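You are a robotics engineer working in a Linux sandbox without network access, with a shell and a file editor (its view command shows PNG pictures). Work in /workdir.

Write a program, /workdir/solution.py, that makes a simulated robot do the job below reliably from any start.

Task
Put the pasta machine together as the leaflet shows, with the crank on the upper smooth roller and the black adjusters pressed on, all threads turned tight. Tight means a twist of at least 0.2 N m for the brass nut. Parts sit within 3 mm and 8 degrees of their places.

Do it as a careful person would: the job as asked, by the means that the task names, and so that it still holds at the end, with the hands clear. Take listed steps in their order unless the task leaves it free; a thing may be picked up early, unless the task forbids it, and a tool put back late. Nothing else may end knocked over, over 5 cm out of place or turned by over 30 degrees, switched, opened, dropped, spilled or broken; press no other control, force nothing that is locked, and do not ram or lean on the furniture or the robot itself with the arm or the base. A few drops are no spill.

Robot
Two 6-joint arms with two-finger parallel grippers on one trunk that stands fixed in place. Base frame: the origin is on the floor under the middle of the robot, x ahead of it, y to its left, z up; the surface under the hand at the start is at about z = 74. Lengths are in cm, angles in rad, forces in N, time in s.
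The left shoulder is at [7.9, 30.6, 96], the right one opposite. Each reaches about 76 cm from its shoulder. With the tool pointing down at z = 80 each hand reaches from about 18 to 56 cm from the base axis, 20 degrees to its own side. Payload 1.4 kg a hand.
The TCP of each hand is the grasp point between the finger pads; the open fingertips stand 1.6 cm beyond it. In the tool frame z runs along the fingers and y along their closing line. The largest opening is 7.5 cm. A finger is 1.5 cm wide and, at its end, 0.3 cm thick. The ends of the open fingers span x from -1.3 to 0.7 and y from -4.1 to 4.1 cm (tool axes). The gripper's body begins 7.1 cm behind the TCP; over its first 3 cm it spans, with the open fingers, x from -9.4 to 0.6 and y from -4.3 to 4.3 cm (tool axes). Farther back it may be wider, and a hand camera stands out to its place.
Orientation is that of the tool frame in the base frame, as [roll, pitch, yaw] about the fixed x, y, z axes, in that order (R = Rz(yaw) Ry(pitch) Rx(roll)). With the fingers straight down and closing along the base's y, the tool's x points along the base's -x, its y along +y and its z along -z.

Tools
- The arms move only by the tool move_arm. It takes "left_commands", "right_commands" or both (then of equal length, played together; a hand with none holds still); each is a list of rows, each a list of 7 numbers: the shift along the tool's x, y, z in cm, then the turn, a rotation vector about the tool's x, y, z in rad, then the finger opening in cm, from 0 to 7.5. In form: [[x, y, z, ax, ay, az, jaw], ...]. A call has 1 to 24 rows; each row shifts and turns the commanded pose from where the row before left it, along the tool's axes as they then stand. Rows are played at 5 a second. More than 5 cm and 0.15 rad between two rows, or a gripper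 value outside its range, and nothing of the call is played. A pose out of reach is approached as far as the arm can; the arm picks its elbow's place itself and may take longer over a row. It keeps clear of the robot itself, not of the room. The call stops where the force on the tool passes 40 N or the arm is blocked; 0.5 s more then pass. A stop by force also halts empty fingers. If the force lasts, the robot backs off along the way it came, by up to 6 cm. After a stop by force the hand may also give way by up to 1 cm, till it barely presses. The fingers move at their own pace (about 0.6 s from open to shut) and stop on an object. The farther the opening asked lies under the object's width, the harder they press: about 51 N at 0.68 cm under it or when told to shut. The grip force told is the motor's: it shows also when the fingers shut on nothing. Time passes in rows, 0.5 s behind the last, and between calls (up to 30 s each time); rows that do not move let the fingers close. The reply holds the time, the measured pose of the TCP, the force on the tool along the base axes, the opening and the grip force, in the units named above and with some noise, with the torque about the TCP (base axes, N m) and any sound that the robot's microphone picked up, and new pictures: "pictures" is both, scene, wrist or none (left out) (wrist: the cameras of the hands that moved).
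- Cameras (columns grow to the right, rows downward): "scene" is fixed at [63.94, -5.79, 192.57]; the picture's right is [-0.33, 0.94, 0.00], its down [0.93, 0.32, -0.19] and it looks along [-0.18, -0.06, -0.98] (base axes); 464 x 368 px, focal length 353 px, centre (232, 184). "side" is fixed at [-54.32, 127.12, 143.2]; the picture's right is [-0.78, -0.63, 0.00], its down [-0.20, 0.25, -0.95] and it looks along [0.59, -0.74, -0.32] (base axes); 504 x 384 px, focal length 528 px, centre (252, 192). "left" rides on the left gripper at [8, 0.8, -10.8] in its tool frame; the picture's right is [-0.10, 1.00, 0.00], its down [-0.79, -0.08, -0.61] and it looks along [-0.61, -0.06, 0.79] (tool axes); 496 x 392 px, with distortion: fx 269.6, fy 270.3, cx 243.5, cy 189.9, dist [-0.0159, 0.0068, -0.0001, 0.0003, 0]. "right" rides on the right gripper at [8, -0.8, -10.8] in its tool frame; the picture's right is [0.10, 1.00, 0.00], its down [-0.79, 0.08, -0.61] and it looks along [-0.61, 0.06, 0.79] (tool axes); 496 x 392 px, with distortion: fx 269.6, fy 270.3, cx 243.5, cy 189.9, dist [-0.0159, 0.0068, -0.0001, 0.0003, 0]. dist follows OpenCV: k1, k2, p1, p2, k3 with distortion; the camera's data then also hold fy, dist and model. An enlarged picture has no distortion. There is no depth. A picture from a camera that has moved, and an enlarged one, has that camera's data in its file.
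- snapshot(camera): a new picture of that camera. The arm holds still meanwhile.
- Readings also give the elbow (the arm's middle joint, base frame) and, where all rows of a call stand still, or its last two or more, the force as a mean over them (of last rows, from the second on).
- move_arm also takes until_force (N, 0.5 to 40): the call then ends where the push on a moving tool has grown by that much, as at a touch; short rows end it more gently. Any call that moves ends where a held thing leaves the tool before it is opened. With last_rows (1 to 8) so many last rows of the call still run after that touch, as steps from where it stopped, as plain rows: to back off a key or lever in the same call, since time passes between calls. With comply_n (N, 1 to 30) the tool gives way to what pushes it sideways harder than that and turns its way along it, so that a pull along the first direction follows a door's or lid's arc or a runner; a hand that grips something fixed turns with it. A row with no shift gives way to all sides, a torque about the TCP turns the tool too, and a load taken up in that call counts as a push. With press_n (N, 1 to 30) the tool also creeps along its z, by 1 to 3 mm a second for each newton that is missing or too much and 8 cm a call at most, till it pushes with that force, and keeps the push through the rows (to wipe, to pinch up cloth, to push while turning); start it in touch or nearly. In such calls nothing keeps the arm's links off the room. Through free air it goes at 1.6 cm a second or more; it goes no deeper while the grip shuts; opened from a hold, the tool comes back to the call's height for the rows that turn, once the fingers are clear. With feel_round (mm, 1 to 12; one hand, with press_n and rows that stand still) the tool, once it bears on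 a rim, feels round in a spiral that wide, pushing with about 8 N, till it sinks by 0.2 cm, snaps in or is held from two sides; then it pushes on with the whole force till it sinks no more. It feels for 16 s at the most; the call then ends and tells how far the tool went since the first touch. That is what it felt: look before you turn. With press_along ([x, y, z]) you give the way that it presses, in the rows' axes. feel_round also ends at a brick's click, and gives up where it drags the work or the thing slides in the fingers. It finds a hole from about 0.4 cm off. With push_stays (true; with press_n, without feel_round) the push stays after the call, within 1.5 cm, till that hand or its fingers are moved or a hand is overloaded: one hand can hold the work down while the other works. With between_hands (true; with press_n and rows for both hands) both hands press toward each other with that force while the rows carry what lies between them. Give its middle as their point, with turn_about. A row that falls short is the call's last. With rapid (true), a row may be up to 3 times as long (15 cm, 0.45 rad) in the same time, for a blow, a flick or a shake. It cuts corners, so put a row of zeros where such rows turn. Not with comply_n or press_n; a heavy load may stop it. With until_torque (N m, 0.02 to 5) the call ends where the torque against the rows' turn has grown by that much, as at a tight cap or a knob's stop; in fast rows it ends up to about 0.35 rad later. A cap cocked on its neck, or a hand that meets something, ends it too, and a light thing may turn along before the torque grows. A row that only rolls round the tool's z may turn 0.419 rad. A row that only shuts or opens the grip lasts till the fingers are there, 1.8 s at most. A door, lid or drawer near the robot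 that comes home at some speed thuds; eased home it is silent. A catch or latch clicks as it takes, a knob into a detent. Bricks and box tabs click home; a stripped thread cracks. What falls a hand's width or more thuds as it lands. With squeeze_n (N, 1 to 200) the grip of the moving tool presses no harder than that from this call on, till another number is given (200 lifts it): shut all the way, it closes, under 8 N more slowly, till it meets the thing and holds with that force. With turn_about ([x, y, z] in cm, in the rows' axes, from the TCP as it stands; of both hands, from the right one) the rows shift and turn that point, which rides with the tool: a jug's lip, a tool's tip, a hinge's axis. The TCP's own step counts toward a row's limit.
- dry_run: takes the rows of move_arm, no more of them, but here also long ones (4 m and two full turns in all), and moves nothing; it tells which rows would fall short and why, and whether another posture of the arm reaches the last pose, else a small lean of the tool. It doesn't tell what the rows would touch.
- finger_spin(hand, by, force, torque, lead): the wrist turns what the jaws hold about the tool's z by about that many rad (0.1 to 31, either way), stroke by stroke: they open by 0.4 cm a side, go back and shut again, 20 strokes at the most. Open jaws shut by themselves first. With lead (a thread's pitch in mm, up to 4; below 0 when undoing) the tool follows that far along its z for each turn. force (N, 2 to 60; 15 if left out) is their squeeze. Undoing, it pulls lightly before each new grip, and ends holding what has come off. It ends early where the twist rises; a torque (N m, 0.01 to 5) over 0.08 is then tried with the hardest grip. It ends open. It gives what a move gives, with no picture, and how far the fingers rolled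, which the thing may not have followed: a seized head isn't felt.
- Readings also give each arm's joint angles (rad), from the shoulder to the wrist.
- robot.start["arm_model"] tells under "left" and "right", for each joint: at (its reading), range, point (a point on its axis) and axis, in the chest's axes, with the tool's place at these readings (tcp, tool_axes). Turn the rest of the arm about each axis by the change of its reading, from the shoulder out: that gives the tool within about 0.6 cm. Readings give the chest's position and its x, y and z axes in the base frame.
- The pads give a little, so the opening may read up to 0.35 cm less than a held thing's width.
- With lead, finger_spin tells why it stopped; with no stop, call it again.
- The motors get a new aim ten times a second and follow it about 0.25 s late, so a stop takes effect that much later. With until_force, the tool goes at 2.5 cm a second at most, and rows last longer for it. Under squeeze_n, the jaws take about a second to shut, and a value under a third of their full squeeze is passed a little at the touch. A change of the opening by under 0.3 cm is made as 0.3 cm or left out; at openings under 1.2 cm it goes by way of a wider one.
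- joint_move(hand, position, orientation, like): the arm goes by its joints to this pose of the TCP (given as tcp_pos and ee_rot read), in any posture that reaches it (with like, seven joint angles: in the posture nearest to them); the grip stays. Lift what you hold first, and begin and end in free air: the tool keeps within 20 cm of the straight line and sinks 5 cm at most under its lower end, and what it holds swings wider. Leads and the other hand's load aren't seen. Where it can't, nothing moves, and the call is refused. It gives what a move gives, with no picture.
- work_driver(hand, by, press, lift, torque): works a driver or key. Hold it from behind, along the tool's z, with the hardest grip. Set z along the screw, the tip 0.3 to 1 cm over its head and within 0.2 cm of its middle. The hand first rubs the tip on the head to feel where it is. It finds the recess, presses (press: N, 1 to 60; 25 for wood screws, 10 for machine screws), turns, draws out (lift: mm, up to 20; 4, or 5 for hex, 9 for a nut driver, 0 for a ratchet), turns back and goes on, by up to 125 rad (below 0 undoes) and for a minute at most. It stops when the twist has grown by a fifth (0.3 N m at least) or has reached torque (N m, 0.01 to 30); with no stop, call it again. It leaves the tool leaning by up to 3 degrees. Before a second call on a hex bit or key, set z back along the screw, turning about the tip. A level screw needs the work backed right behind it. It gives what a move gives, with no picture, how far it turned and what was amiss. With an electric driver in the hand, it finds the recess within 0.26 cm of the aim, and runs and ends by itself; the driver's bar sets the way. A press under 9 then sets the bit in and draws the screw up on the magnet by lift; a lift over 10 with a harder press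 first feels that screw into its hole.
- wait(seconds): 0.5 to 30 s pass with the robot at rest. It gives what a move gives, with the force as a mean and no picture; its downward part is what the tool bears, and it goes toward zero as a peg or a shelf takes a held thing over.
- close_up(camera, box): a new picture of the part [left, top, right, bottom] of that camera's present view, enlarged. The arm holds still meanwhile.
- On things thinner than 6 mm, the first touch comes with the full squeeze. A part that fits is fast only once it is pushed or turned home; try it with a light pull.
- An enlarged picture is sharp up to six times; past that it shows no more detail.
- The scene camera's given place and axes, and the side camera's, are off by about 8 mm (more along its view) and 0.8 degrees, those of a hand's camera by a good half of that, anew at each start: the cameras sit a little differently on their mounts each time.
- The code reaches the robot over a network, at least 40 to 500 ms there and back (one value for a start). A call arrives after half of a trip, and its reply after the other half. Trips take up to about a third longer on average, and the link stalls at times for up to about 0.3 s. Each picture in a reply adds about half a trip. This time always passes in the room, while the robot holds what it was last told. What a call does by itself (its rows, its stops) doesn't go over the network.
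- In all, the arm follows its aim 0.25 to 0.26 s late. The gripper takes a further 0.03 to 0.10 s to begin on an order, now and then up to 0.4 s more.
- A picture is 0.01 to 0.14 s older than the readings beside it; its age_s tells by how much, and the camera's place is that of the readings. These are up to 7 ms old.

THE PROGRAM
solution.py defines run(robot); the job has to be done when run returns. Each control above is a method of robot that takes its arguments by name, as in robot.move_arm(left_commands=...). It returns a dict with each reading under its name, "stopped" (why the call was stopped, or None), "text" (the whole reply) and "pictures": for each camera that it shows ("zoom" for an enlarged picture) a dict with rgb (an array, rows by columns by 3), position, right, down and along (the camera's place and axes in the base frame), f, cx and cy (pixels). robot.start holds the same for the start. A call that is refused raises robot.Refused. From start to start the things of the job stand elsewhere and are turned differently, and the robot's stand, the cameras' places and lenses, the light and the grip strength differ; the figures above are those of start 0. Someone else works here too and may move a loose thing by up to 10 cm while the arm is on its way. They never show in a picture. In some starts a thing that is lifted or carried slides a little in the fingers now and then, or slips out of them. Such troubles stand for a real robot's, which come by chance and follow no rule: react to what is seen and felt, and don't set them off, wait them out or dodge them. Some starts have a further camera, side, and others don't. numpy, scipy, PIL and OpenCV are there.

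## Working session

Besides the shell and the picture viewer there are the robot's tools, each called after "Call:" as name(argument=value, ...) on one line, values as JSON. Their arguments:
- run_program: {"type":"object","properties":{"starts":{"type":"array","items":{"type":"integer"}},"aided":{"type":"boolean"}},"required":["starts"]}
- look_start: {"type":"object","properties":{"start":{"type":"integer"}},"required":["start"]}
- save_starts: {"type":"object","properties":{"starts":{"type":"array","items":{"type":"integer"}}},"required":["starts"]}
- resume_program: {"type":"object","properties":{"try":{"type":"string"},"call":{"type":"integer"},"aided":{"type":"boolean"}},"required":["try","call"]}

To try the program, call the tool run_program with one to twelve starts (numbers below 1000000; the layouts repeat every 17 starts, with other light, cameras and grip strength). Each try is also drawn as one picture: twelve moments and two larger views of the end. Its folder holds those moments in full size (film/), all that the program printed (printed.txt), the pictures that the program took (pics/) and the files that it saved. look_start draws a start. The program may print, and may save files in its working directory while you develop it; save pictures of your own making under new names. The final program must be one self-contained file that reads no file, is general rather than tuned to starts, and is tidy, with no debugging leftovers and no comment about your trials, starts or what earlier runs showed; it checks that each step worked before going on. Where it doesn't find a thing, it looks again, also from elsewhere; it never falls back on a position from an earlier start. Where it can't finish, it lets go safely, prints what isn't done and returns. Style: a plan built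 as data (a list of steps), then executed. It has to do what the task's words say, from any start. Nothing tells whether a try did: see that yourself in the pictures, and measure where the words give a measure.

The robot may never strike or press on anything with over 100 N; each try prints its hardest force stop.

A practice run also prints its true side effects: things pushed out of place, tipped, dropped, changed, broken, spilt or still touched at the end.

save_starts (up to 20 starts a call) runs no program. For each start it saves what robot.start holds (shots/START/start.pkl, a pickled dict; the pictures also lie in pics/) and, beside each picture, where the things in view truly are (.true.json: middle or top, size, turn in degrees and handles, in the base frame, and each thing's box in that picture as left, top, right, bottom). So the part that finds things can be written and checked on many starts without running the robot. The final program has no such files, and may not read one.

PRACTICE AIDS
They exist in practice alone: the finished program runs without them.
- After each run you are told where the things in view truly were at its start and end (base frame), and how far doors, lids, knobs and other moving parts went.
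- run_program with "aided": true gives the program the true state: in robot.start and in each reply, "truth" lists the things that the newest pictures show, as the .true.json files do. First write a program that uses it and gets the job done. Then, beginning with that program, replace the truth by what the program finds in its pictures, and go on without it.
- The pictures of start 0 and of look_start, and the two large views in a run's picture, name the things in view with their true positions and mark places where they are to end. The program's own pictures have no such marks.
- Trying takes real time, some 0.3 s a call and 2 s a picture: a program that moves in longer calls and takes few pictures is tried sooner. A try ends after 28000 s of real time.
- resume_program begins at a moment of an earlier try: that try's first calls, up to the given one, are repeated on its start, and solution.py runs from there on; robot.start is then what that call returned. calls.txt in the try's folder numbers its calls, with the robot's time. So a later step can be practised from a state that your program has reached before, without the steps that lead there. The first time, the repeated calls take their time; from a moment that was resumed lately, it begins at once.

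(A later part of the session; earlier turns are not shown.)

```bash
cd /workdir; cat src/j_world.py
```

```text
# ---------------------------------------------------------------- what is where

class Thing:
    """A part or rack: loose on the table, in a hand, or seated at a pose in the machine's frame (proven once seen there)."""

    def __init__(self, sighting):
        self.kind, self.shape = sighting.kind, sighting.kind.shape
        self.T, self.cov, self.score, self.lead = sighting.T, sighting.cov, sighting.score, sighting.lead
        self.seat, self.proven, self.snapped, self.fell = None, False, False, False
        self.sighted_at, self.shifts, self.examined, self.pin = sighting.centre, 0, False, np.zeros(4)

    @property
    def centre(self):
        return apply(self.T, self.shape.centre)


STAND = Shape().block((-20, 14.5), (-42, 42), (0, 90)).block((-20, 17.6), (-42, 42), (0, 87.5)).finish()


class World:
    """The robot's picture of the table, and the looks that keep it true."""

    def __init__(self, robot):
        self.robot = robot
        self.calibration = Calibration(74.0)
        self.arms = {hand: Arm(robot, hand, self.calibration) for hand in HANDS}
        self.arms["left"].partner, self.arms["right"].partner = self.arms["right"], self.arms["left"]
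        self.lens = robot.start["pictures"]["scene"]
        self.things, self.fixtures, self.outline = [], [(STAND, np.eye(4))], None
        self.has_machine, self.berth = False, None
        self.filled, self.refuted, self.letdowns = {}, [], []
        self.fallen, self.drops, self.orderly = set(), {}, None

    @property
    def machine(self):
        return self.calibration.machine

    @property
    def level(self):
        return self.calibration.level

    def loose(self, kind=None):
        held = [arm.held for arm in self.arms.values()]
        return [t for t in self.things if t.seat is None and t not in held and kind in (None, t.kind)]

    def built(self, but=()):
        seated = [(t.shape, self.machine @ t.seat) for t in self.things if t.seat is not None and t not in but]
        return [(BASE.shape, self.machine)] * self.has_machine + seated

    def placed(self, but=()):
        """Shapes and poses of all that stands on the table."""
        return self.built(but) + [(t.shape, t.T) for t in self.loose() if t not in but]

    def obstacles(self, but=(), more=()):
        return Solids(self.placed(but) + self.fixtures + list(more))

    def inland(self, points):
        """How far points lie inside the table's outline."""
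        return np.array([cv2.pointPolygonTest(self.outline, p[:2].tolist(), True) for p in np.reshape(points, (-1, 3))])

    def inward(self, point):
        """The level direction that leads from a point away from the table's edge."""
        return unit(np.array([np.subtract(*self.inland([point + 2 * d, point - 2 * d])) for d in (EX, EY)] + [0.0]) + 1e-6 * EX)

    def raised(self, shape, T):
        """The pose, lifted out of the table if a fit has sunk it in."""
        return moved(T, (0, 0, max(0.0, self.level - apply(T, shape.corners)[:, 2].min())))

    @property
    def sides(self):
        """The least and the greatest y for the arms: a wall may stand just beyond either end of the table."""
        return (-56.0, 56.0) if self.outline is None else (self.outline[:, 1].min() - 1.5, self.outline[:, 1].max() + 1.5)

    def on_table(self, point):
        return self.inland(point)[0] > -2

    def unfound(self):
        """The kinds of parts of which too few have been seen for sure."""
        is_sure = lambda t: t.score > 0.6 or t not in self.loose()
        return [kind for kind, count in KIT.items() if kind.grips and sum(t.kind is kind and is_sure(t) for t in self.things) < count]

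    def reserved(self):
        """Patches of the table that stay free for the machine and for the hands at its ends."""
        patch = np.array([(x, y, 0) for x in (-16, 21) for y in (-9, 9)])
        place = apply(self.machine if self.berth is None else self.berth, patch)
        return [np.vstack([apply(self.machine, patch), place, place + (12, 0, 0)])]

    def forget(self, thing):
        """Strikes out a thing that is not where it was believed to be."""
        self.things.remove(thing)
        if thing.seat is not None:
            self.fallen.add(thing.kind)
        self.filled = {seat: part for seat, part in self.filled.items() if part is not thing}

    # -- pictures

    def expected_view(self, arm=None):
        """A camera's present view, without taking a picture."""
        if arm is None:
            return View(self.lens, self.calibration.scene(camera_pose(self.lens)))
        return View(dict(arm.lens, dist=0), arm.camera)

    def sees_machine(self, arm, tool, held, T, opening):
        """Whether the hand's camera would make out the machine past the fingers and a held shape at T."""
        view = self.expected_view(arm)
        view.T = tool @ arm.mount
        blockers = Solids(self.built() + [(held, T), (hand_shape(opening), tool)])
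        return sum(len(view.visible(shape, P, blockers, 250)) for shape, P in self.built() if shape in LANDMARKS) > 150

    def shows_machine(self, arm, tools):
        """For each tool pose, whether the hand's camera has a good part of the base, a frame or a bar in its picture."""
        view, cameras, shares = self.expected_view(arm), tools @ arm.mount, [np.zeros(len(tools))]
        for shape, T in self.built():
            if shape in LANDMARKS:
                local = (apply(T, shape.spots) - cameras[:, None, :3, 3]) @ cameras[:, :3, :3]
                shares.append((np.abs(local[..., :2]) * view.f < local[..., 2:] * view.size / 2).all(2).mean(1))
        return np.max(shares, 0) > 0.45

    def close_up(self, arm, points, border=0.0):
        """An enlarged picture, by a hand's camera or else the scene's, that shows these points."""
        whole = self.expected_view(arm)
        points = np.reshape(points, (-1, 3))
        pixels, pad = whole.project(points), border * whole.scale(points.mean(0))
        low, high = np.clip(pixels.min(0) - pad, 0, whole.size), np.clip(pixels.max(0) + pad, 0, whole.size)
        half = whole.size / 2 * np.clip(((high - low) / whole.size).max(), 1 / 6, 1)
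        middle = np.clip((low + high) / 2, half, whole.size - half)
        box = np.round(np.concatenate([middle - half, middle + half])).astype(int).tolist()
        reply = self.robot.close_up(camera=arm.hand if arm else "scene", box=box)
        if arm and arm.hand + "_tcp_pos" in reply:
            arm.note(reply)
        return View(reply["pictures"]["zoom"], self.expected_view(arm).T)

    def arm_mask(self, view, poses):
        mask = np.zeros(view.size[::-1], np.uint8)
        for arm, T in poses:
            centres, radii = arm.balls(T, arm.width)
            for centre, radius in zip(centres[0], radii):
                if (centre - view.T[:3, 3]) @ view.T[:3, 2] > 3:
                    cv2.circle(mask, view.project(centre).astype(int).tolist(), int((radius + 1.2) * view.scale(centre)), 1, -1)
        return mask > 0

    def work_area(self, view, far=82):
        mask = np.zeros(view.size[::-1], np.uint8)
        corners = [(x, y, self.level) for x, y in ((16, -67), (far, -67), (far, 67), (16, 67))]
        return cv2.fillConvexPoly(mask, view.project(corners).astype(np.int32), 1) > 0

    def overview(self):
        """The work area from the scene camera, put together from enlarged tiles."""
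        whole = self.robot.snapshot(camera="scene")["pictures"]["scene"]
        view = self.expected_view()
        tile = (view.size * min(1.0, view.scale(np.array([50, 0, self.level])) / 11)).astype(int)
        y, x = np.nonzero(self.work_area(view))
        cover = lambda v, n, limit: np.linspace(v.min(), max(v.min(), v.max() - n), math.ceil((np.ptp(v) + 1) / (n - 2))).clip(0, limit - n).astype(int)
        tiles = [self.robot.close_up(camera="scene", box=[int(v) for v in (left, top, left + tile[0], top + tile[1])])["pictures"]["zoom"]
                 for top in cover(y, tile[1], view.size[1]) for left in cover(x[(y >= top) & (y < top + tile[1])], tile[0], view.size[0])]
        return add_paints(View(stitch(whole, tiles), view.T), self.level)

    def table_top(self, view):
        """Marks the pixels of the table that neither the arms nor the leaflet cover; notes the table's outline and the leaflet."""
        scale = view.scale(np.array([50, 0, self.level])) / 4
        small = lambda image: cv2.resize(image.astype(np.uint8), None, fx=0.25, fy=0.25, interpolation=cv2.INTER_AREA)
        disc = lambda cm: cv2.getStructuringElement(cv2.MORPH_ELLIPSE, (2 * round(cm * scale / 2) + 1,) * 2)
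        hull = lambda mask: cv2.convexHull(np.argwhere(mask)[:, ::-1] * 4 + 2)
        filled = lambda corners: cv2.fillConvexPoly(np.zeros(view.size[::-1], np.uint8), corners, 1)
        arms = self.arm_mask(view, [(arm, arm.tool) for arm in self.arms.values()])
        labels, _ = ndimage.label(cv2.erode(small(view.paints[TABLE]), disc(1)) > 200)
        sizes = np.bincount(labels.ravel())[1:]
        corners = hull(np.isin(labels, 1 + np.flatnonzero(sizes > 0.01 * sizes.max())))
        top, around = (cv2.dilate(filled(corners), np.ones((int(cm * 8 * scale),) * 2)) > 0 for cm in (0.4, 1.75))
        paper = cv2.morphologyEx(small(view.paints[STEEL] * (around & ~arms)), cv2.MORPH_OPEN, disc(0.5)) > 128
        paper = ndimage.binary_fill_holes(cv2.morphologyEx(paper.astype(np.uint8), cv2.MORPH_CLOSE, disc(1)))
        labels, count = ndimage.label(cv2.morphologyEx(paper.astype(np.uint8), cv2.MORPH_OPEN, disc(5)))
        beyond = ~small(self.work_area(view, 78)).astype(bool) | (ndimage.binary_erosion(np.ones_like(paper), iterations=3) == 0)
        sheet = np.isin(labels, [k for k in range(1, count + 1) if beyond[labels == k].any()])
        if self.outline is None:
            self.outline = view.on_level(corners[:, 0], self.level)[:, :2].astype(np.float32)
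        if sheet.any():
            top &= cv2.dilate(filled(hull(sheet)), np.ones((int(4 * scale),) * 2)) == 0
            self.fixtures[1:] = [leaflet_at(view.on_level(hull(sheet)[:, 0], self.level))]
        return top & ~arms & self.work_area(view)

    def survey(self):
        """Looks over the whole table for the machine and for all loose things."""
        view = self.overview()
        record_view(view)
        allowed = self.table_top(view)
        if not (self.has_machine and self.sight_machine(None, view)):
            self.find_machine(view, allowed)
        if self.fallen and self.orderly is not None:
            view.changed = changes(view, self.orderly)
        known, others = self.loose(), self.built()
        self.things = [t for t in self.things if t not in known]
        others += [(arm.held.shape, arm.tool @ arm.grasp) for arm in self.arms.values() if arm.held]
        erase(view, others)
        for kind, count in KIT.items():
            count -= sum(t.kind is kind for t in self.things)
            beneath = self.built() + [(t.shape, t.T) for t in known if t.kind is not kind]
            things = self.look_for(view, kind, count, others, allowed, beneath) if count else []
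            for thing in [t for t in known if t.kind is kind]:
                anew = next((t for t in things if np.linalg.norm(t.centre - thing.centre) < 2), None)
                if anew is None:
                    thing.score = min(thing.score, 0.45 if view.marks(allowed, thing.centre) else 0.61)
                    things.append(thing)
                elif thing.score > 0.6 and not thing.fell:
                    anew.fell = False
                    if kind.rest_of(anew.T) is not kind.rest_of(thing.T) and np.linalg.norm(anew.centre - thing.centre) < 0.8:
                        things[things.index(anew)] = thing
            things = sorted(things, key=lambda t: -t.score)[:count]
            trace("survey", kind.name, [(t.centre.round(1).tolist(), round(heading(t.T) / DEG), round(t.score, 2)) for t in things])
            self.things += things
            others += [(t.shape, t.T) for t in things]
            erase(view, [(t.shape, t.T) for t in things if t.score > 0.6])
        if self.orderly is None or not (self.unfound() or any(t.fell for t in self.loose())):
            self.orderly = likeness(view)

    def look_for(self, view, kind, count, others, allowed, beneath):
        """Things of a kind in a picture: first as they usually lie, then in every way that they can, fallen ones on other things too."""
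        found = []
        for every_rest in (False, True)[:len(kind.rests) + (kind in self.fallen)]:
            if sum(s.score > 0.6 for s in found) < count or kind in self.fallen:
                relief = Relief(self.level, beneath * (every_rest and kind in self.fallen))
                more = search(view, kind, relief, others, count + 1, allowed, self.on_table, every_rest)
                more = [s for s in more if s.score > 0.6 or kind in self.fallen or not (every_rest and kind.rest_of(s.T).fee)]
                found = sorted(found + more, key=lambda s: -s.score)
        things = []
        for sighting in found:
            near = lambda centre: np.linalg.norm(sighting.centre - centre) < 1.5
            if not any(near(t.centre) for t in things) and (sighting.score > 0.7 or not any(near(c) for k, c in self.refuted if k is kind)):
                things.append(Thing(sighting))
                things[-1].cov = sighting.cov + kind.rest_of(sighting.T).spread(sighting.T, 0.35, 1.0)
                things[-1].fell = kind in self.fallen
        return things

    def screens(self, arm):
        """The fingers and the leaflet, which hide things from a hand's camera."""
        return [(hand_shape(arm.width), arm.tool)] + self.fixtures[1:]

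    def scan(self, arm, kind, point):
        """Looks for a part round a point with a hand's camera; tells whether one was found."""
        corners = point + np.array([(-12, -12, 0), (12, -12, 0), (12, 12, 0), (-12, 12, 0)])
        view = add_paints(self.close_up(arm, corners), self.level, white=0.1)
        if self.shows_machine(arm, arm.tool[None])[0]:
            self.sight_machine(arm, view)
        doubtful, screens = self.loose(kind), self.screens(arm)
        others, view.changed = self.placed(doubtful), np.True_
        erase(view, others)
        allowed = view.mask([(Shape().block(*zip(corners.min(0), corners.max(0) + (0, 0, 1))).finish(), np.eye(4))]) & ~view.mask(screens)
        found = self.look_for(view, kind, 1, others + screens, allowed, others)
        found = [t for t in found if t.score > 0.62 and view.inside(view.project(t.centre[None]), 10)[0]][:1]
        trace("scan", kind.name, point, [(t.centre, t.score) for t in found])
        snap("scan", view, [Body(t.shape, t.T) for t in found])
        if found:
            self.things = [t for t in self.things if t not in doubtful] + found
        return bool(found)

    def find_machine(self, view, allowed):
        found = search(view, BASE, Relief(self.level), [], 1, allowed, self.on_table)
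        if not found:
            raise Trouble("the machine's base is not in sight")
        self.calibration.machine = pose((*found[0].T[:2, 3], self.level), rot(EZ * heading(found[0].T)))
        self.calibration.loosen(3, 6)
        self.has_machine = True
        self.sight_machine(None, view)

    def riders(self, arm, camera):
        """The hand and what it holds, as bodies that ride with its camera."""
        bodies = [Body(hand_shape(arm.width), inv(arm.mount), camera, matched=False)]
        return bodies + ([Body(arm.held.shape, arm.hold, camera, matched=False)] if arm.held else [])

    def fit_machine(self, arm, view, calibration):
        """Fits the machine into a picture and corrects a calibration by it; gives the support, or 0 if it is not seen well."""
        view.T = self.expected_view(arm).T
        rows = calibration.hand_rows(arm.hand, arm.kin, arm.q, arm.torque, view.T) if arm else calibration.scene_rows(view.T)
        camera = Unknown(view.T, calibration.expect(rows))
        doubtful = [t for t in self.things if t.seat is not None and not t.proven]
        marks = [Body(shape, T, matched=shape in LANDMARKS) for shape, T in self.built(doubtful)]
        hiding = [Body(t.shape, t.T, matched=False) for t in self.loose() if t.shape.radius > 6]
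        hiding += [Body(t.shape, self.machine @ t.seat, matched=False) for t in doubtful]
        hiding += self.riders(arm, camera) if arm else [Body(s, T, matched=False) for hand in self.arms.values() for s, T in hand.solids()]
        support, seen = align(view, camera, marks, hiding)
        strain = camera.strain
        trace("sight", arm and arm.hand, "support %.2f seen %d strain %.1f" % (support, seen, strain), camera.offset[:3], camera.offset[3:] / DEG)
        record("sight", arm and (arm.hand, arm.read, arm.torque), inv(self.machine) @ camera.T, camera.cov, support)
        snap("machine", view, marks + hiding)
        calibration.absorb(rows, camera)
        return support * (seen > 80 and support > (0.48 if strain < 12 else 0.6) and strain < 80), seen

    def sight_machine(self, arm, view):
        """Corrects the calibration by a picture of the machine, more freely if that fits far better; tells whether it was seen."""
        if arm:
            self.calibration.move_on(arm.hand, arm.q)
        better = copy.deepcopy(self.calibration)
        support, seen = self.fit_machine(arm, view, better)
        if support < 0.76:
            freer = copy.deepcopy(self.calibration)
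            if arm:
                freer.unsettle(arm.hand)
            else:
                freer.loosen(2.5, 7)
            other, _ = self.fit_machine(arm, view, freer)
            if other > support + 0.04 + 12 / max(seen, 1) * bool(support):
                better, support = freer, other
        if support:
            before = self.expected_view().T
            self.calibration.adopt(better)
            for thing in self.loose() if arm else ():
                thing.T = self.expected_view().T @ inv(before) @ thing.T
        view.T = self.expected_view(arm).T
        return bool(support)

    def sight_thing(self, arm, thing):
        """Fits a loose thing afresh into a hand's picture; tells whether it is still about where it was."""
        kind, shape = thing.kind, thing.shape
        relief = Relief(self.level, self.placed([thing]) * thing.fell)
        level = float(np.median(relief.under(shape, thing.T)[1]))
        view = add_paints(self.close_up(arm, apply(thing.T, shape.corners), 3.0), self.level, white=0.1)
        others = self.placed([thing]) + [(hand_shape(arm.width), arm.tool)]
        if thing.score > 0.6 and Solids(others).hidden(view.T[:3, 3], apply(thing.T, shape.spots)).mean() > 0.8:
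            return True
        grazing = view.grazes(thing.centre)
        cov = thing.cov + spread((0.35, 0.35, 0.2 + 0.2 * grazing), (0.4, 0.4, 3.0)) + spread(0.2, (3, 3, 0)) * thing.fell
        sunk = lambda s: relief.sunk(shape, moved(s.T, 0.5 * grazing * EZ))
        former_lead = lambda s: thing.lead * (s.T[:3, 0] @ thing.T[:3, 0])
        rating = lambda s: s.score * (0.6 + 0.4 * s.paint) - 0.2 * sunk(s) + 0.25 * former_lead(s)
        best, rivals = judge(view, kind, thing.T, cov, others, True), []
        if kind.rest_of(thing.T).turns > 4:
            best = max(best, judge(view, kind, reversed_pose(best.T, best.centre), cov, others, True), key=rating)
        wobbly = thing.fell or shape.radius < 2.5 and kind.rest_of(thing.T).fee > 0
        if best.score < kind.sure or wobbly:
            for rest in enumerate(kind.rests):
                rivals += [judge_resting(view, kind, T, relief, others, 1.0, 6.0, spread(0.2, 0.4), True)
                           for _, _, T in sweep(view, kind, [rest], thing.centre, level, 2.5)[:2 + (len(kind.rests) == 1)]]
        rivals = [s for s in rivals if not grazing or np.linalg.norm(s.centre - thing.centre) < 2.5]
        trace("rivals", [(round(rating(s), 2), round(s.paint, 2), round(sunk(s), 2), kind.rests.index(kind.rest_of(s.T))) for s in [best] + rivals])
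        rival = max(rivals, key=rating, default=best)
        best = rival if rating(rival) > rating(best) + (0.02 if wobbly else 0.1) else best
        if sunk(best) and not grazing:
            ray = best.centre - view.T[:3, 3]
            best = judge(view, kind, moved(best.T, ray / ray[2] * (sunk(best) + 0.3)), spread((0.4, 0.4, 0.08), (0.4, 0.4, 3.0)), others, True)
        trace("thing", kind.name, "score %.2f" % best.score, best.centre - thing.centre, "turn %.1f" % (gap(kind.twin_nearest(best.T, thing.T), thing.T)[1] / DEG), best.centre)
        snap(kind.name, view, [Body(shape, best.T)] + [Body(s, T, matched=False) for s, T in others])
        if best.score < kind.sure - 0.15 * (np.linalg.norm(best.centre - thing.centre) < (3.5 if thing.score > 0.6 else 1.5)):
            return False
        thing.lead = former_lead(best) + best.lead
        thing.T = self.flip_to_pin(view, thing, best.T, others) if kind is BAR else best.T
        thing.cov, thing.score = best.cov, max(thing.score, best.score)
        return True

    def flip_to_pin(self, view, bar, T, others):
        """The flip of a bar's fitted pose that all looks for its pin so far speak for."""
        poses = T @ FLIPS
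        former = int(np.argmin([gap(P, bar.T)[1] for P in poses]))
        votes = bar.pin[np.arange(4) ^ former] * (gap(poses[former], bar.T)[1] < 0.7) + pin_evidence(view, T, others) + (0.04, 0, 0, 0)
        for k, P in enumerate(poses):
            votes[k] -= max(0.0, self.level - 0.45 - apply(P, PIN.corners)[:, 2].min()) + 0.3 * (P[2, 2] < -0.7 and BAR not in self.fallen)
        bar.pin = votes[np.arange(4) ^ votes.argmax()]
        trace("pin", votes)
        return poses[votes.argmax()]

    def sight_held(self, arm, view, poses, cov, pivot):
        """Fits the held thing into its hand's picture, starting from likely poses; gives the best fit."""
        shape = arm.held.shape
        part = view.crop(apply(poses[0], shape.centre), 1.6 * shape.radius + 1.5, 45.0)
        others = [(hand_shape(arm.width), arm.tool)] + self.built()
        best = max((locate(part, shape, T, cov, pivot, others) for T in poses), key=lambda body: body.support)
        trace("held", arm.held.kind.name, "support %.2f seen %d" % (best.support, best.seen), arm.tool[:3, :3].T @ best.where.offset[:3], arm.tool[:3, :3].T @ best.where.offset[3:] / DEG, "width", arm.width)
        snap("held", part, [best] + [Body(s, T, matched=False) for s, T in others])
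        return best


LANDMARKS = (BASE.shape, FRAME.shape, BAR.shape)


def leaflet_at(outline):
    """The leaflet as a board that leans back from the near edge of its outline on the table's plane."""
    sides = [(a, b) for a, b in zip(outline, np.roll(outline, -1, 0)) if abs(b[1] - a[1]) > 2 * abs(b[0] - a[0])]
    weigh = lambda side: abs(side[1][1] - side[0][1]) * (max(side[0][0], side[1][0]) < outline[:, 0].min() + 10)
    a, b = sorted(max(sides, key=weigh), key=lambda p: p[1]) if sides else (outline[0], outline[0] + EY)
    T = pose(a, rot(EZ * math.atan2(a[0] - b[0], b[1] - a[1])))
    local = apply(inv(T), outline)
    near = local[local[:, 0] < 2.5]
    board = Shape().block((0, 6), (near[:, 1].min() - 1, near[:, 1].max() + 1), (-3, 32)).finish()
    return board, T @ shift(local[:, 0].min() - 0.3) @ turn(EY, 20 * DEG)
```

```bash
cd /workdir; cat src/g_kinds.py; cat src/c_tground.py
```

```text
# ---------------------------------------------------------------- kinds of things: how they rest and how they are gripped

class Rest:
    """One way of lying on the table, and how far a thing may depart from it when it lies on a rack.

    fee is the price of putting a thing down like this."""

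    def __init__(self, shape, R=np.eye(4), turns=2 * math.pi, lift=0.0, slack=0.08, tilt=(0.4, 0.4), fee=0.0):
        self.down = shift(z=-apply(R, shape.corners)[:, 2].min()) @ R
        self.T, self.turns, self.slack, self.tilt, self.fee = moved(self.down, (0, 0, lift)), turns, slack, tilt, fee

    def spread(self, T, sideways, yaw=10.0):
        return spread((sideways, sideways, self.slack), (*self.tilt, yaw), T @ inv(self.T))


class Grip:
    """A tool pose in a part's frame, for fingers that open by slack. A poor grip serves only to bring the part to a handier place."""

    def __init__(self, T, width, slack, cost, poor, settled):
        self.T, self.width, self.slack, self.cost, self.poor, self.settled = T, width, slack, cost, poor, settled

    def room(self, solids):
        """How close the open hand comes to the part itself."""
        balls = hand_balls(self.width + self.slack)
        balls = np.vstack([balls - (0, 0, back, 0) for back in (0, 0.7, 1.5, 3)])
        return (solids.distance(apply(self.T, balls[:, :3])) - balls[:, 3]).min()


def grips(point, closing, width, pitches, backs, approach=-EZ, cost=0.0, poor=False, skews=(0,), banks=(0,), depth=0.0, slack=None, short=0.0):
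    """Grips that close on a point: skewed about the approach, banked toward one finger, tipped about the closing line
    and held back along the fingers. depth is the part's size across the closing line, which widens a skewed grip;
    short moves the point toward the side from which a tipped hand comes."""
    found, slack = [], slack or (0.8 if poor else 1.3)
    for across, pitch, back, askew, bank in itertools.product((closing, -closing), pitches, backs, skews, banks):
        square = pose(point, np.array([np.cross(across, approach), across, approach]).T)
        reach = shift(short) @ turn(EY, -pitch * DEG) @ shift(z=-back)
        price = cost + 3 * poor + 2 * (back - backs[0]) + abs(askew) / 10 + abs(bank) / 10
        span = width * math.cos(askew * DEG) + depth * math.sin(abs(askew) * DEG)
        found.append(Grip(square @ turn(EZ, askew * DEG) @ turn(EX, bank * DEG) @ reach, width, slack + span - width, price, poor, square @ reach))
    return found


def far_grips(point, closing, width, depth, skews, bank=0, cost=0.0, down=-EZ, bites=3):
    """Poor grips with the hand as flat as it can go, each with its mirror image; the shallower the bite, the dearer."""
    pitch, slack = np.interp(bank, (12, 20, 26), (56, 57, 58)), np.interp(bank, (20, 26), (1.2, 0.9))
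    return [grip for short, price in ((-0.5, 0), (-0.25, 2), (0.0, 5))[:bites]
            for askew, tilt in sorted({(side * askew, side * bank) for askew in skews for side in (1, -1)})
            for grip in grips(point, closing, width, (pitch,), (1.4,), down, cost + price, True, (askew,), (tilt,), depth, slack, short)]


class Kind:
    def __init__(self, name, shape, girth, rests, grips=(), axis=EZ, order=1, weight=0.2, sure=0.65):
        self.name, self.shape, self.girth, self.weight, self.sure = name, shape, girth, weight, sure
        solids = Solids([(shape, np.eye(4))])
        self.grips = [grip for grip in grips if grip.room(solids) > -0.1]
        self.rests = [Rest(shape, **rest) for rest in rests]
        self.twins = np.array([turn(axis, k * 2 * math.pi / order) for k in range(order)])

    def rest_of(self, T):
        return max(self.rests, key=lambda rest: (rest.T @ self.twins)[:, 2, :3].dot(T[2, :3]).max())

    def levelled(self, T):
        """The pose of a small part without the slight tilt that a fit leaves."""
        ups = (self.rest_of(T).T @ self.twins)[:, 2, :3] @ T[:3, :3].T
        tilt, centre = np.cross(ups[ups[:, 2].argmax()], EZ), pose(apply(T, self.shape.centre))
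        return centre @ pose(R=rot(tilt)) @ inv(centre) @ T if self.shape.radius < 2.5 and np.linalg.norm(tilt) < 2.5 * DEG else T

    def twin_nearest(self, T, reference):
        """Of the poses in which the thing looks the same, the one most like the reference."""
        poses = T @ self.twins
        return poses[np.einsum("nij,ij->n", poses[:, :3, :3], reference[:3, :3]).argmax()]


HALF, QUARTER, ROUND = math.pi, math.pi / 2, 72
SKEWS = (-32, -22, -11, 0, 11, 22, 32)
TIPS = (-56, -50, -42, -33, -22, -11, 0, 11, 22, 33, 42, 50, 56)
RIGHTING = [sign * a for a in (38, 45, 52, 70, 90, 110, 128, 135, 142, 160, 180) for sign in (1, -1)]
UPSIDE_DOWN = turn(EY, HALF)

ROD = 8.3
BASE = Kind("base", base_shape(), 3.0, [{}], [g for x in (-ROD, ROD) for a in range(0, 180, 15)
                                             for g in grips((x, 0, 5.8), rot(EZ * a * DEG) @ EX, 2.0, (42, 50), (0.3,))])
FRAME = Kind("side frame", frame_shape(), 1.0,
             [dict(turns=HALF, lift=0.7, slack=0.3, tilt=(0.7, 1.5), fee=20.0), dict(R=turn(EY, QUARTER), tilt=(3, 3), slack=0.3, fee=12.0)],
             grips((0, 0, 7.8), EX, 1.4, TIPS, (0.0, 0.8), slack=3.6) + grips((0, 0, 7.8), EX, 1.4, TIPS, (0.0, 0.8), cost=3)
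             + grips((0, 0, 6.5), EY, 5.7, RIGHTING[:10], (1.1, 1.45), poor=True)
             + [g for side in (1, -1) for z in (5.8, 8.3) for g in grips((0, 0, z), EY, 5.7, TIPS[::2], (1.3,), side * EX, z - 5, True)]
             + [g for side in (1, -1) for y in (5.37, -5.37)
                for g in grips((0, y, 7.5), EY, 2.45, TIPS[::2], (1.4,), side * EX, 4, True, (-18, 0, 18), depth=0.4)]
             + [g for point, approach in (((0, 5, 2.5), -EY), ((0, -5, 2.5), EY), ((0, 5, 6.5), -EY), ((0, -5, 6.5), EY), ((0, 0, 1.7), EZ))
                for g in grips(point, EX, 1.4, TIPS[::2], (0.4,), approach, 2, True)], order=2, weight=3.9)
RIBBED, SMOOTH = (Kind(name + " roller", roller_shape(name == "ribbed"), 1.0, [dict(lift=0.8, slack=0.7, tilt=(0.1, 2))],
                       grips((0, 0, 0), EY, 2.6, TIPS[2:-2], (0.4, 0.8))
                       + [g for x in (-6, -3, 0, 3, 6) for g in grips((x, 0, 0), EY, 2.6, (-42, -20, 0, 20, 42), (0.7, 1.3), cost=abs(x) / 2, poor=True)]
                       + [g for x in (-6, 0, 6) for g in grips((x, 0, 0), EY, 2.6, (-42, 42), (1.3,), cost=2 + abs(x) / 2, poor=True, banks=(5,))]
                       + grips((0, 0, 0), EY, 2.6, (-54, -42, 42, 54), (1.3,), cost=6, poor=True, skews=(-35, 35), depth=3.5),
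                       EX, ROUND, weight, sure=0.55) for name, weight in (("ribbed", 3.0), ("smooth", 4.2)))
SPINDLE = Shape().rod(0, (0, 0), -7.5, 7.5, 1.3).rod(0, (0, 0), -11.2, 11.2, 0.66).finish()
GEAR = np.array([(x, math.cos(a * DEG), math.sin(a * DEG)) for x in (-9.95, -9.65, -9.35) for a in range(0, 360, 15)])
TOPPLED = ((EX, 90), (EX, 67.6), (EY, 90), (EY, 59.5))


def poor_block_grips():
    """Grips for a slide block that stands far off or has toppled."""
    found = []
    for closing, width, depth, skews in ((EX, 2.4, 1.9, SKEWS), (EY, 1.9, 2.4, (-33, 0, 33))):
        found += grips((0, 0, 1.25), closing, width, RIGHTING, (1.0, 1.45), poor=True)
        found += grips((0, 0, 1.35), closing, width, (0, 22, 42, 50), (1.0, 1.4), poor=True, skews=skews, depth=depth, short=-0.25)
    for z, bank, cost, across, along in ((1.5, 0, 0, SKEWS, (0, 33, 44)), (1.4, 12, 0, SKEWS, (-44, -33, 0, 33)),
                                         (1.5, 20, 0, SKEWS, (-44, -33, 0, 33)), (1.58, 26, 2, (-22, 0, 22), (-33, 0, 11, 22, 33))):
        found += far_grips(z * EZ, EX, 2.4, 1.9, across, bank, cost) + far_grips(z * EZ, EY, 1.9, 2.4, along, bank, cost)
    for axis, angle in TOPPLED:
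        down = -rot(axis * angle * DEG)[2]
        for z, closing, width, depth in ((1.45, axis, 2.4 if axis is EX else 1.9, 1.0), (1.0, np.cross(down, axis), 2.0, 2.0)):
            found += far_grips(z * EZ - 0.55 * down, closing, width, depth, (0, 16, 32), 0, 2, down)
    return found


BLOCK = Kind("slide block", block_shape(), 0.6,
             [dict(turns=HALF), dict(R=UPSIDE_DOWN, turns=HALF, fee=12.0)]
             + [dict(R=turn(axis, a * DEG), tilt=0.4 + 2.6 * axis[:2], fee=8.0 if axis is EX else 12.0) for axis, a in TOPPLED],
             grips((0, 0, 1.6), EX, 2.4, TIPS, (0.8, 1.15)) + poor_block_grips(), order=2, weight=0.05)
BAR = Kind("top bar", bar_shape(), 0.6,
           [dict(lift=0.6, slack=0.7, tilt=(8, 3)), dict(R=turn(EY, QUARTER), fee=12.0), dict(R=turn(EY, -QUARTER), fee=12.0),
            dict(R=UPSIDE_DOWN @ turn(EX, -5.7 * DEG), tilt=(1, 3), fee=12.0), dict(R=turn(EX, QUARTER), fee=30.0)],
           grips((0, 0, 0.7), EX, 1.6, TIPS, (0.9, 1.2)) + grips((0, -2, 0.7), EX, 1.6, TIPS, (0.9, 1.2), cost=1)
           + grips((0, 1.6, 0.7), EX, 1.6, TIPS, (0.9, 1.2), cost=1)
           + [g for y in (-5.8, 5.8) for g in grips((0, y, 0.8), EX, 1.6, (-56, -45, 45, 56), (1.3,), cost=2, poor=True, skews=(-20, 0, 20), depth=1.5)]
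           + [g for a in range(-45, 46, 15) for g in grips((0, 3.5, 1.8), rot(EZ * a * DEG) @ EY, 0.6, TIPS, (1.2,), cost=abs(a) / 20, poor=True)]
           + grips((0, 3.5, 1.7), EY, 0.6, RIGHTING[:6], (1.4,), poor=True) + grips((0, 2, 0.6), EX, 1.6, RIGHTING, (1.0, 1.4), poor=True)
           + [g for side in (1, -1) for g in grips((0, 0, 0.6), EZ, 1.2, TIPS[2:-2], (1.1,), approach=side * EX, poor=True)],
           weight=1.0)
PIN = with_pin(Shape(0.05)).finish()
FLIPS = np.array([shift(z=0.6) @ R @ shift(z=-0.6) for R in (np.eye(4), turn(EZ, HALF), turn(EY, HALF), turn(EX, HALF))])
NUT_TILTS = (90, 62)


def poor_nut_grips():
    """Grips for a nut that stands far off or has toppled."""
    found = grips((0, 0, 1.2), EX, 2.44, RIGHTING, (1.0, 1.45), poor=True)
    found += grips((0, 0, 0.95), EZ, 1.9, (0,), (0.7, 1.2), EX, poor=True, skews=(-15, 0, 15), depth=2.0)
    for z, bank, cost in ((1.5, 0, 0), (1.4, 12, 0), (1.5, 20, 0.5), (1.6, 26, 3)):
        found += far_grips(z * EZ, EX, 2.44, 0, (0,), bank, cost)
    for angle in NUT_TILTS:
        down = -rot(EY * angle * DEG)[2]
        found += far_grips(1.35 * EZ - 0.2 * down, EY, 2.44, 1.1, (0, 15, 30), 0, 3, down, 1)
        found += far_grips(1.1 * EZ - 0.3 * down, np.cross(down, EY), 1.9, 2.0, (0, 22, 45), 0, 2, down)
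    return found


NUT = Kind("brass nut", nut_shape(), 0.7,
           [dict(turns=0), dict(R=UPSIDE_DOWN, turns=0, fee=12.0)] + [dict(R=turn(EY, a * DEG), tilt=(0.4, 3), fee=8.0) for a in NUT_TILTS],
           grips((0, 0, 1.35), EX, 2.44, TIPS, (0.8, 1.15)) + poor_nut_grips(), order=ROUND)
GUARD = Kind("gear guard", guard_shape(), 1.2, [{}] + [dict(R=turn(axis, side * QUARTER), fee=12.0) for axis in (EY, EX) for side in (1, -1)],
             grips((-0.85, 0, 10.0), EY, 5.0, TIPS, (0.9, 1.2)) + grips((-0.85, 0, 10.0), EX, 0.94, TIPS, (0.9, 1.2), cost=9)
             + grips((-0.85, 0, 9.9), EY, 5.0, RIGHTING[:10], (1.45,), cost=2, poor=True)
             + grips((-0.85, 0, 10.0), EX, 0.94, TIPS, (0.9,), poor=True, skews=(-15, 0, 15), depth=1.5)
             + grips((-0.85, 0, 10.0), EX, 0.94, RIGHTING[6:10], (0.9,), cost=3, poor=True), weight=1.0)
ADJUSTER = Kind("adjuster", adjuster_shape(), 0.6,
                [dict(R=turn(EY, QUARTER), tilt=(0.4, 6)), dict(turns=0), dict(R=UPSIDE_DOWN, turns=0, fee=12.0),
                 dict(R=turn(EY, 79 * DEG), tilt=(0.4, 3), fee=4.0)],
                grips((0, 0, 2.7), EX, 2.3, (0, *range(-135, -29, 15), *range(30, 136, 15)), (0.3, 0.8, 1.1))
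                + grips((0, 0, 2.5), EX, 2.3, RIGHTING[12:], (1.0, 1.4), poor=True)
                + grips((0, 0, 1.7), EZ, 3.4, (0,), (0.7, 1.2), EX, poor=True, skews=(-15, 0, 15), depth=2.0), order=ROUND, weight=0.1)
CRANK = Kind("crank", crank_shape(), 0.7, [dict(R=turn(EX, side * QUARTER)) for side in (1, -1)],
             [g for side in (1, -1) for g in grips((5.6, 0, -5.5), EZ, 2.0, TIPS[2:-2], (0.8, 1.0), -side * EY)
              + grips((5.6, 0, -5.5), EZ, 2.0, TIPS, (1.2,), -side * EY, poor=True, skews=(-20, 0, 20), depth=2.0)
              + grips((2.95, 0, -2.8), EX, 0.5, TIPS, (1.1,), -side * EY, poor=True, skews=(-20, 0, 20), depth=2.0)], weight=0.8, sure=0.6)
ROLLER_RACK = Kind("roller rack", roller_rack_shape(), 2.5, [dict(turns=HALF)])
FRAME_RACK = Kind("frame rack", frame_rack_shape(), 1.0, [dict(turns=HALF)])
BAR_RACK = Kind("bar rack", bar_rack_shape(), 0.5, [dict(turns=HALF)])
KIT = {GUARD: 1, FRAME: 2, RIBBED: 2, SMOOTH: 2, BAR: 2, CRANK: 1, BLOCK: 4, NUT: 2, ADJUSTER: 2, ROLLER_RACK: 1, FRAME_RACK: 1, BAR_RACK: 1}
# ---------------------------------------------------------------- maps of the table

class Chart:
    """A raster over the table."""

    CELL, ORIGIN, SIZE = 0.25, np.array([10.0, -75.0]), (340, 600)

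    def cells(self, points):
        return np.round((points[..., :2] - self.ORIGIN) / self.CELL).astype(np.int32)

    def paint(self, raster, points, value):
        cv2.fillConvexPoly(raster, cv2.convexHull(self.cells(points)[:, ::-1]), float(value))

    def read(self, raster, points):
        cells = np.clip(self.cells(points), 0, np.array(self.SIZE) - 1)
        return raster[cells[..., 0], cells[..., 1]]


class Relief(Chart):
    """The heights of the table and of the things, up to a top, on which a fallen part can come to lie."""

    def __init__(self, level, placed=(), top=3.4):
        self.level, self.placed, self.heights = level, placed, np.full(self.SIZE, level, np.float32)
        for hull in sorted((apply(T, hull) for shape, T in placed for hull in shape.hulls), key=lambda hull: hull[:, 2].max()):
            if hull[:, 2].max() < level + top:
                self.paint(self.heights, hull, hull[:, 2].max())

    def under(self, shape, T):
        """Points of a shape and the heights under them; a graze at its rim does not count."""
        points, centre = apply(T, shape.skin), apply(T, shape.centre)
        inward = unit((centre - points) * (1, 1, 0) + 1e-6)
        return points, np.minimum(self.read(self.heights, points), self.read(self.heights, points + 0.4 * inward))

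    def sunk(self, shape, T):
        points, heights = self.under(shape, T)
        return max(0.0, np.percentile(heights - points[:, 2], 98) - 0.3)

    def bears(self, shape, T):
        return self.under(shape, T)[1].max() > self.level + 0.1

    def settle(self, shape, T, eye):
        """The pose, about the same for this eye, in which a shape rests on what is under it."""
        for _ in range(2 * int(self.bears(shape, T))):
            (points, heights), centre = self.under(shape, T), apply(T, shape.centre)
            levers = np.column_stack([np.ones(len(points)), (points - centre)[:, :2]])
            rise, a, b = linprog((1, 0, 0), -levers, points[:, 2] - heights, bounds=[(None, None)] + 2 * [(-0.035 * shape.radius, 0.035 * shape.radius)]).x
            T = nudge(T, np.concatenate([(eye - centre) * rise / (eye - centre)[2], (b, -a, 0)]), centre)
        return T
```

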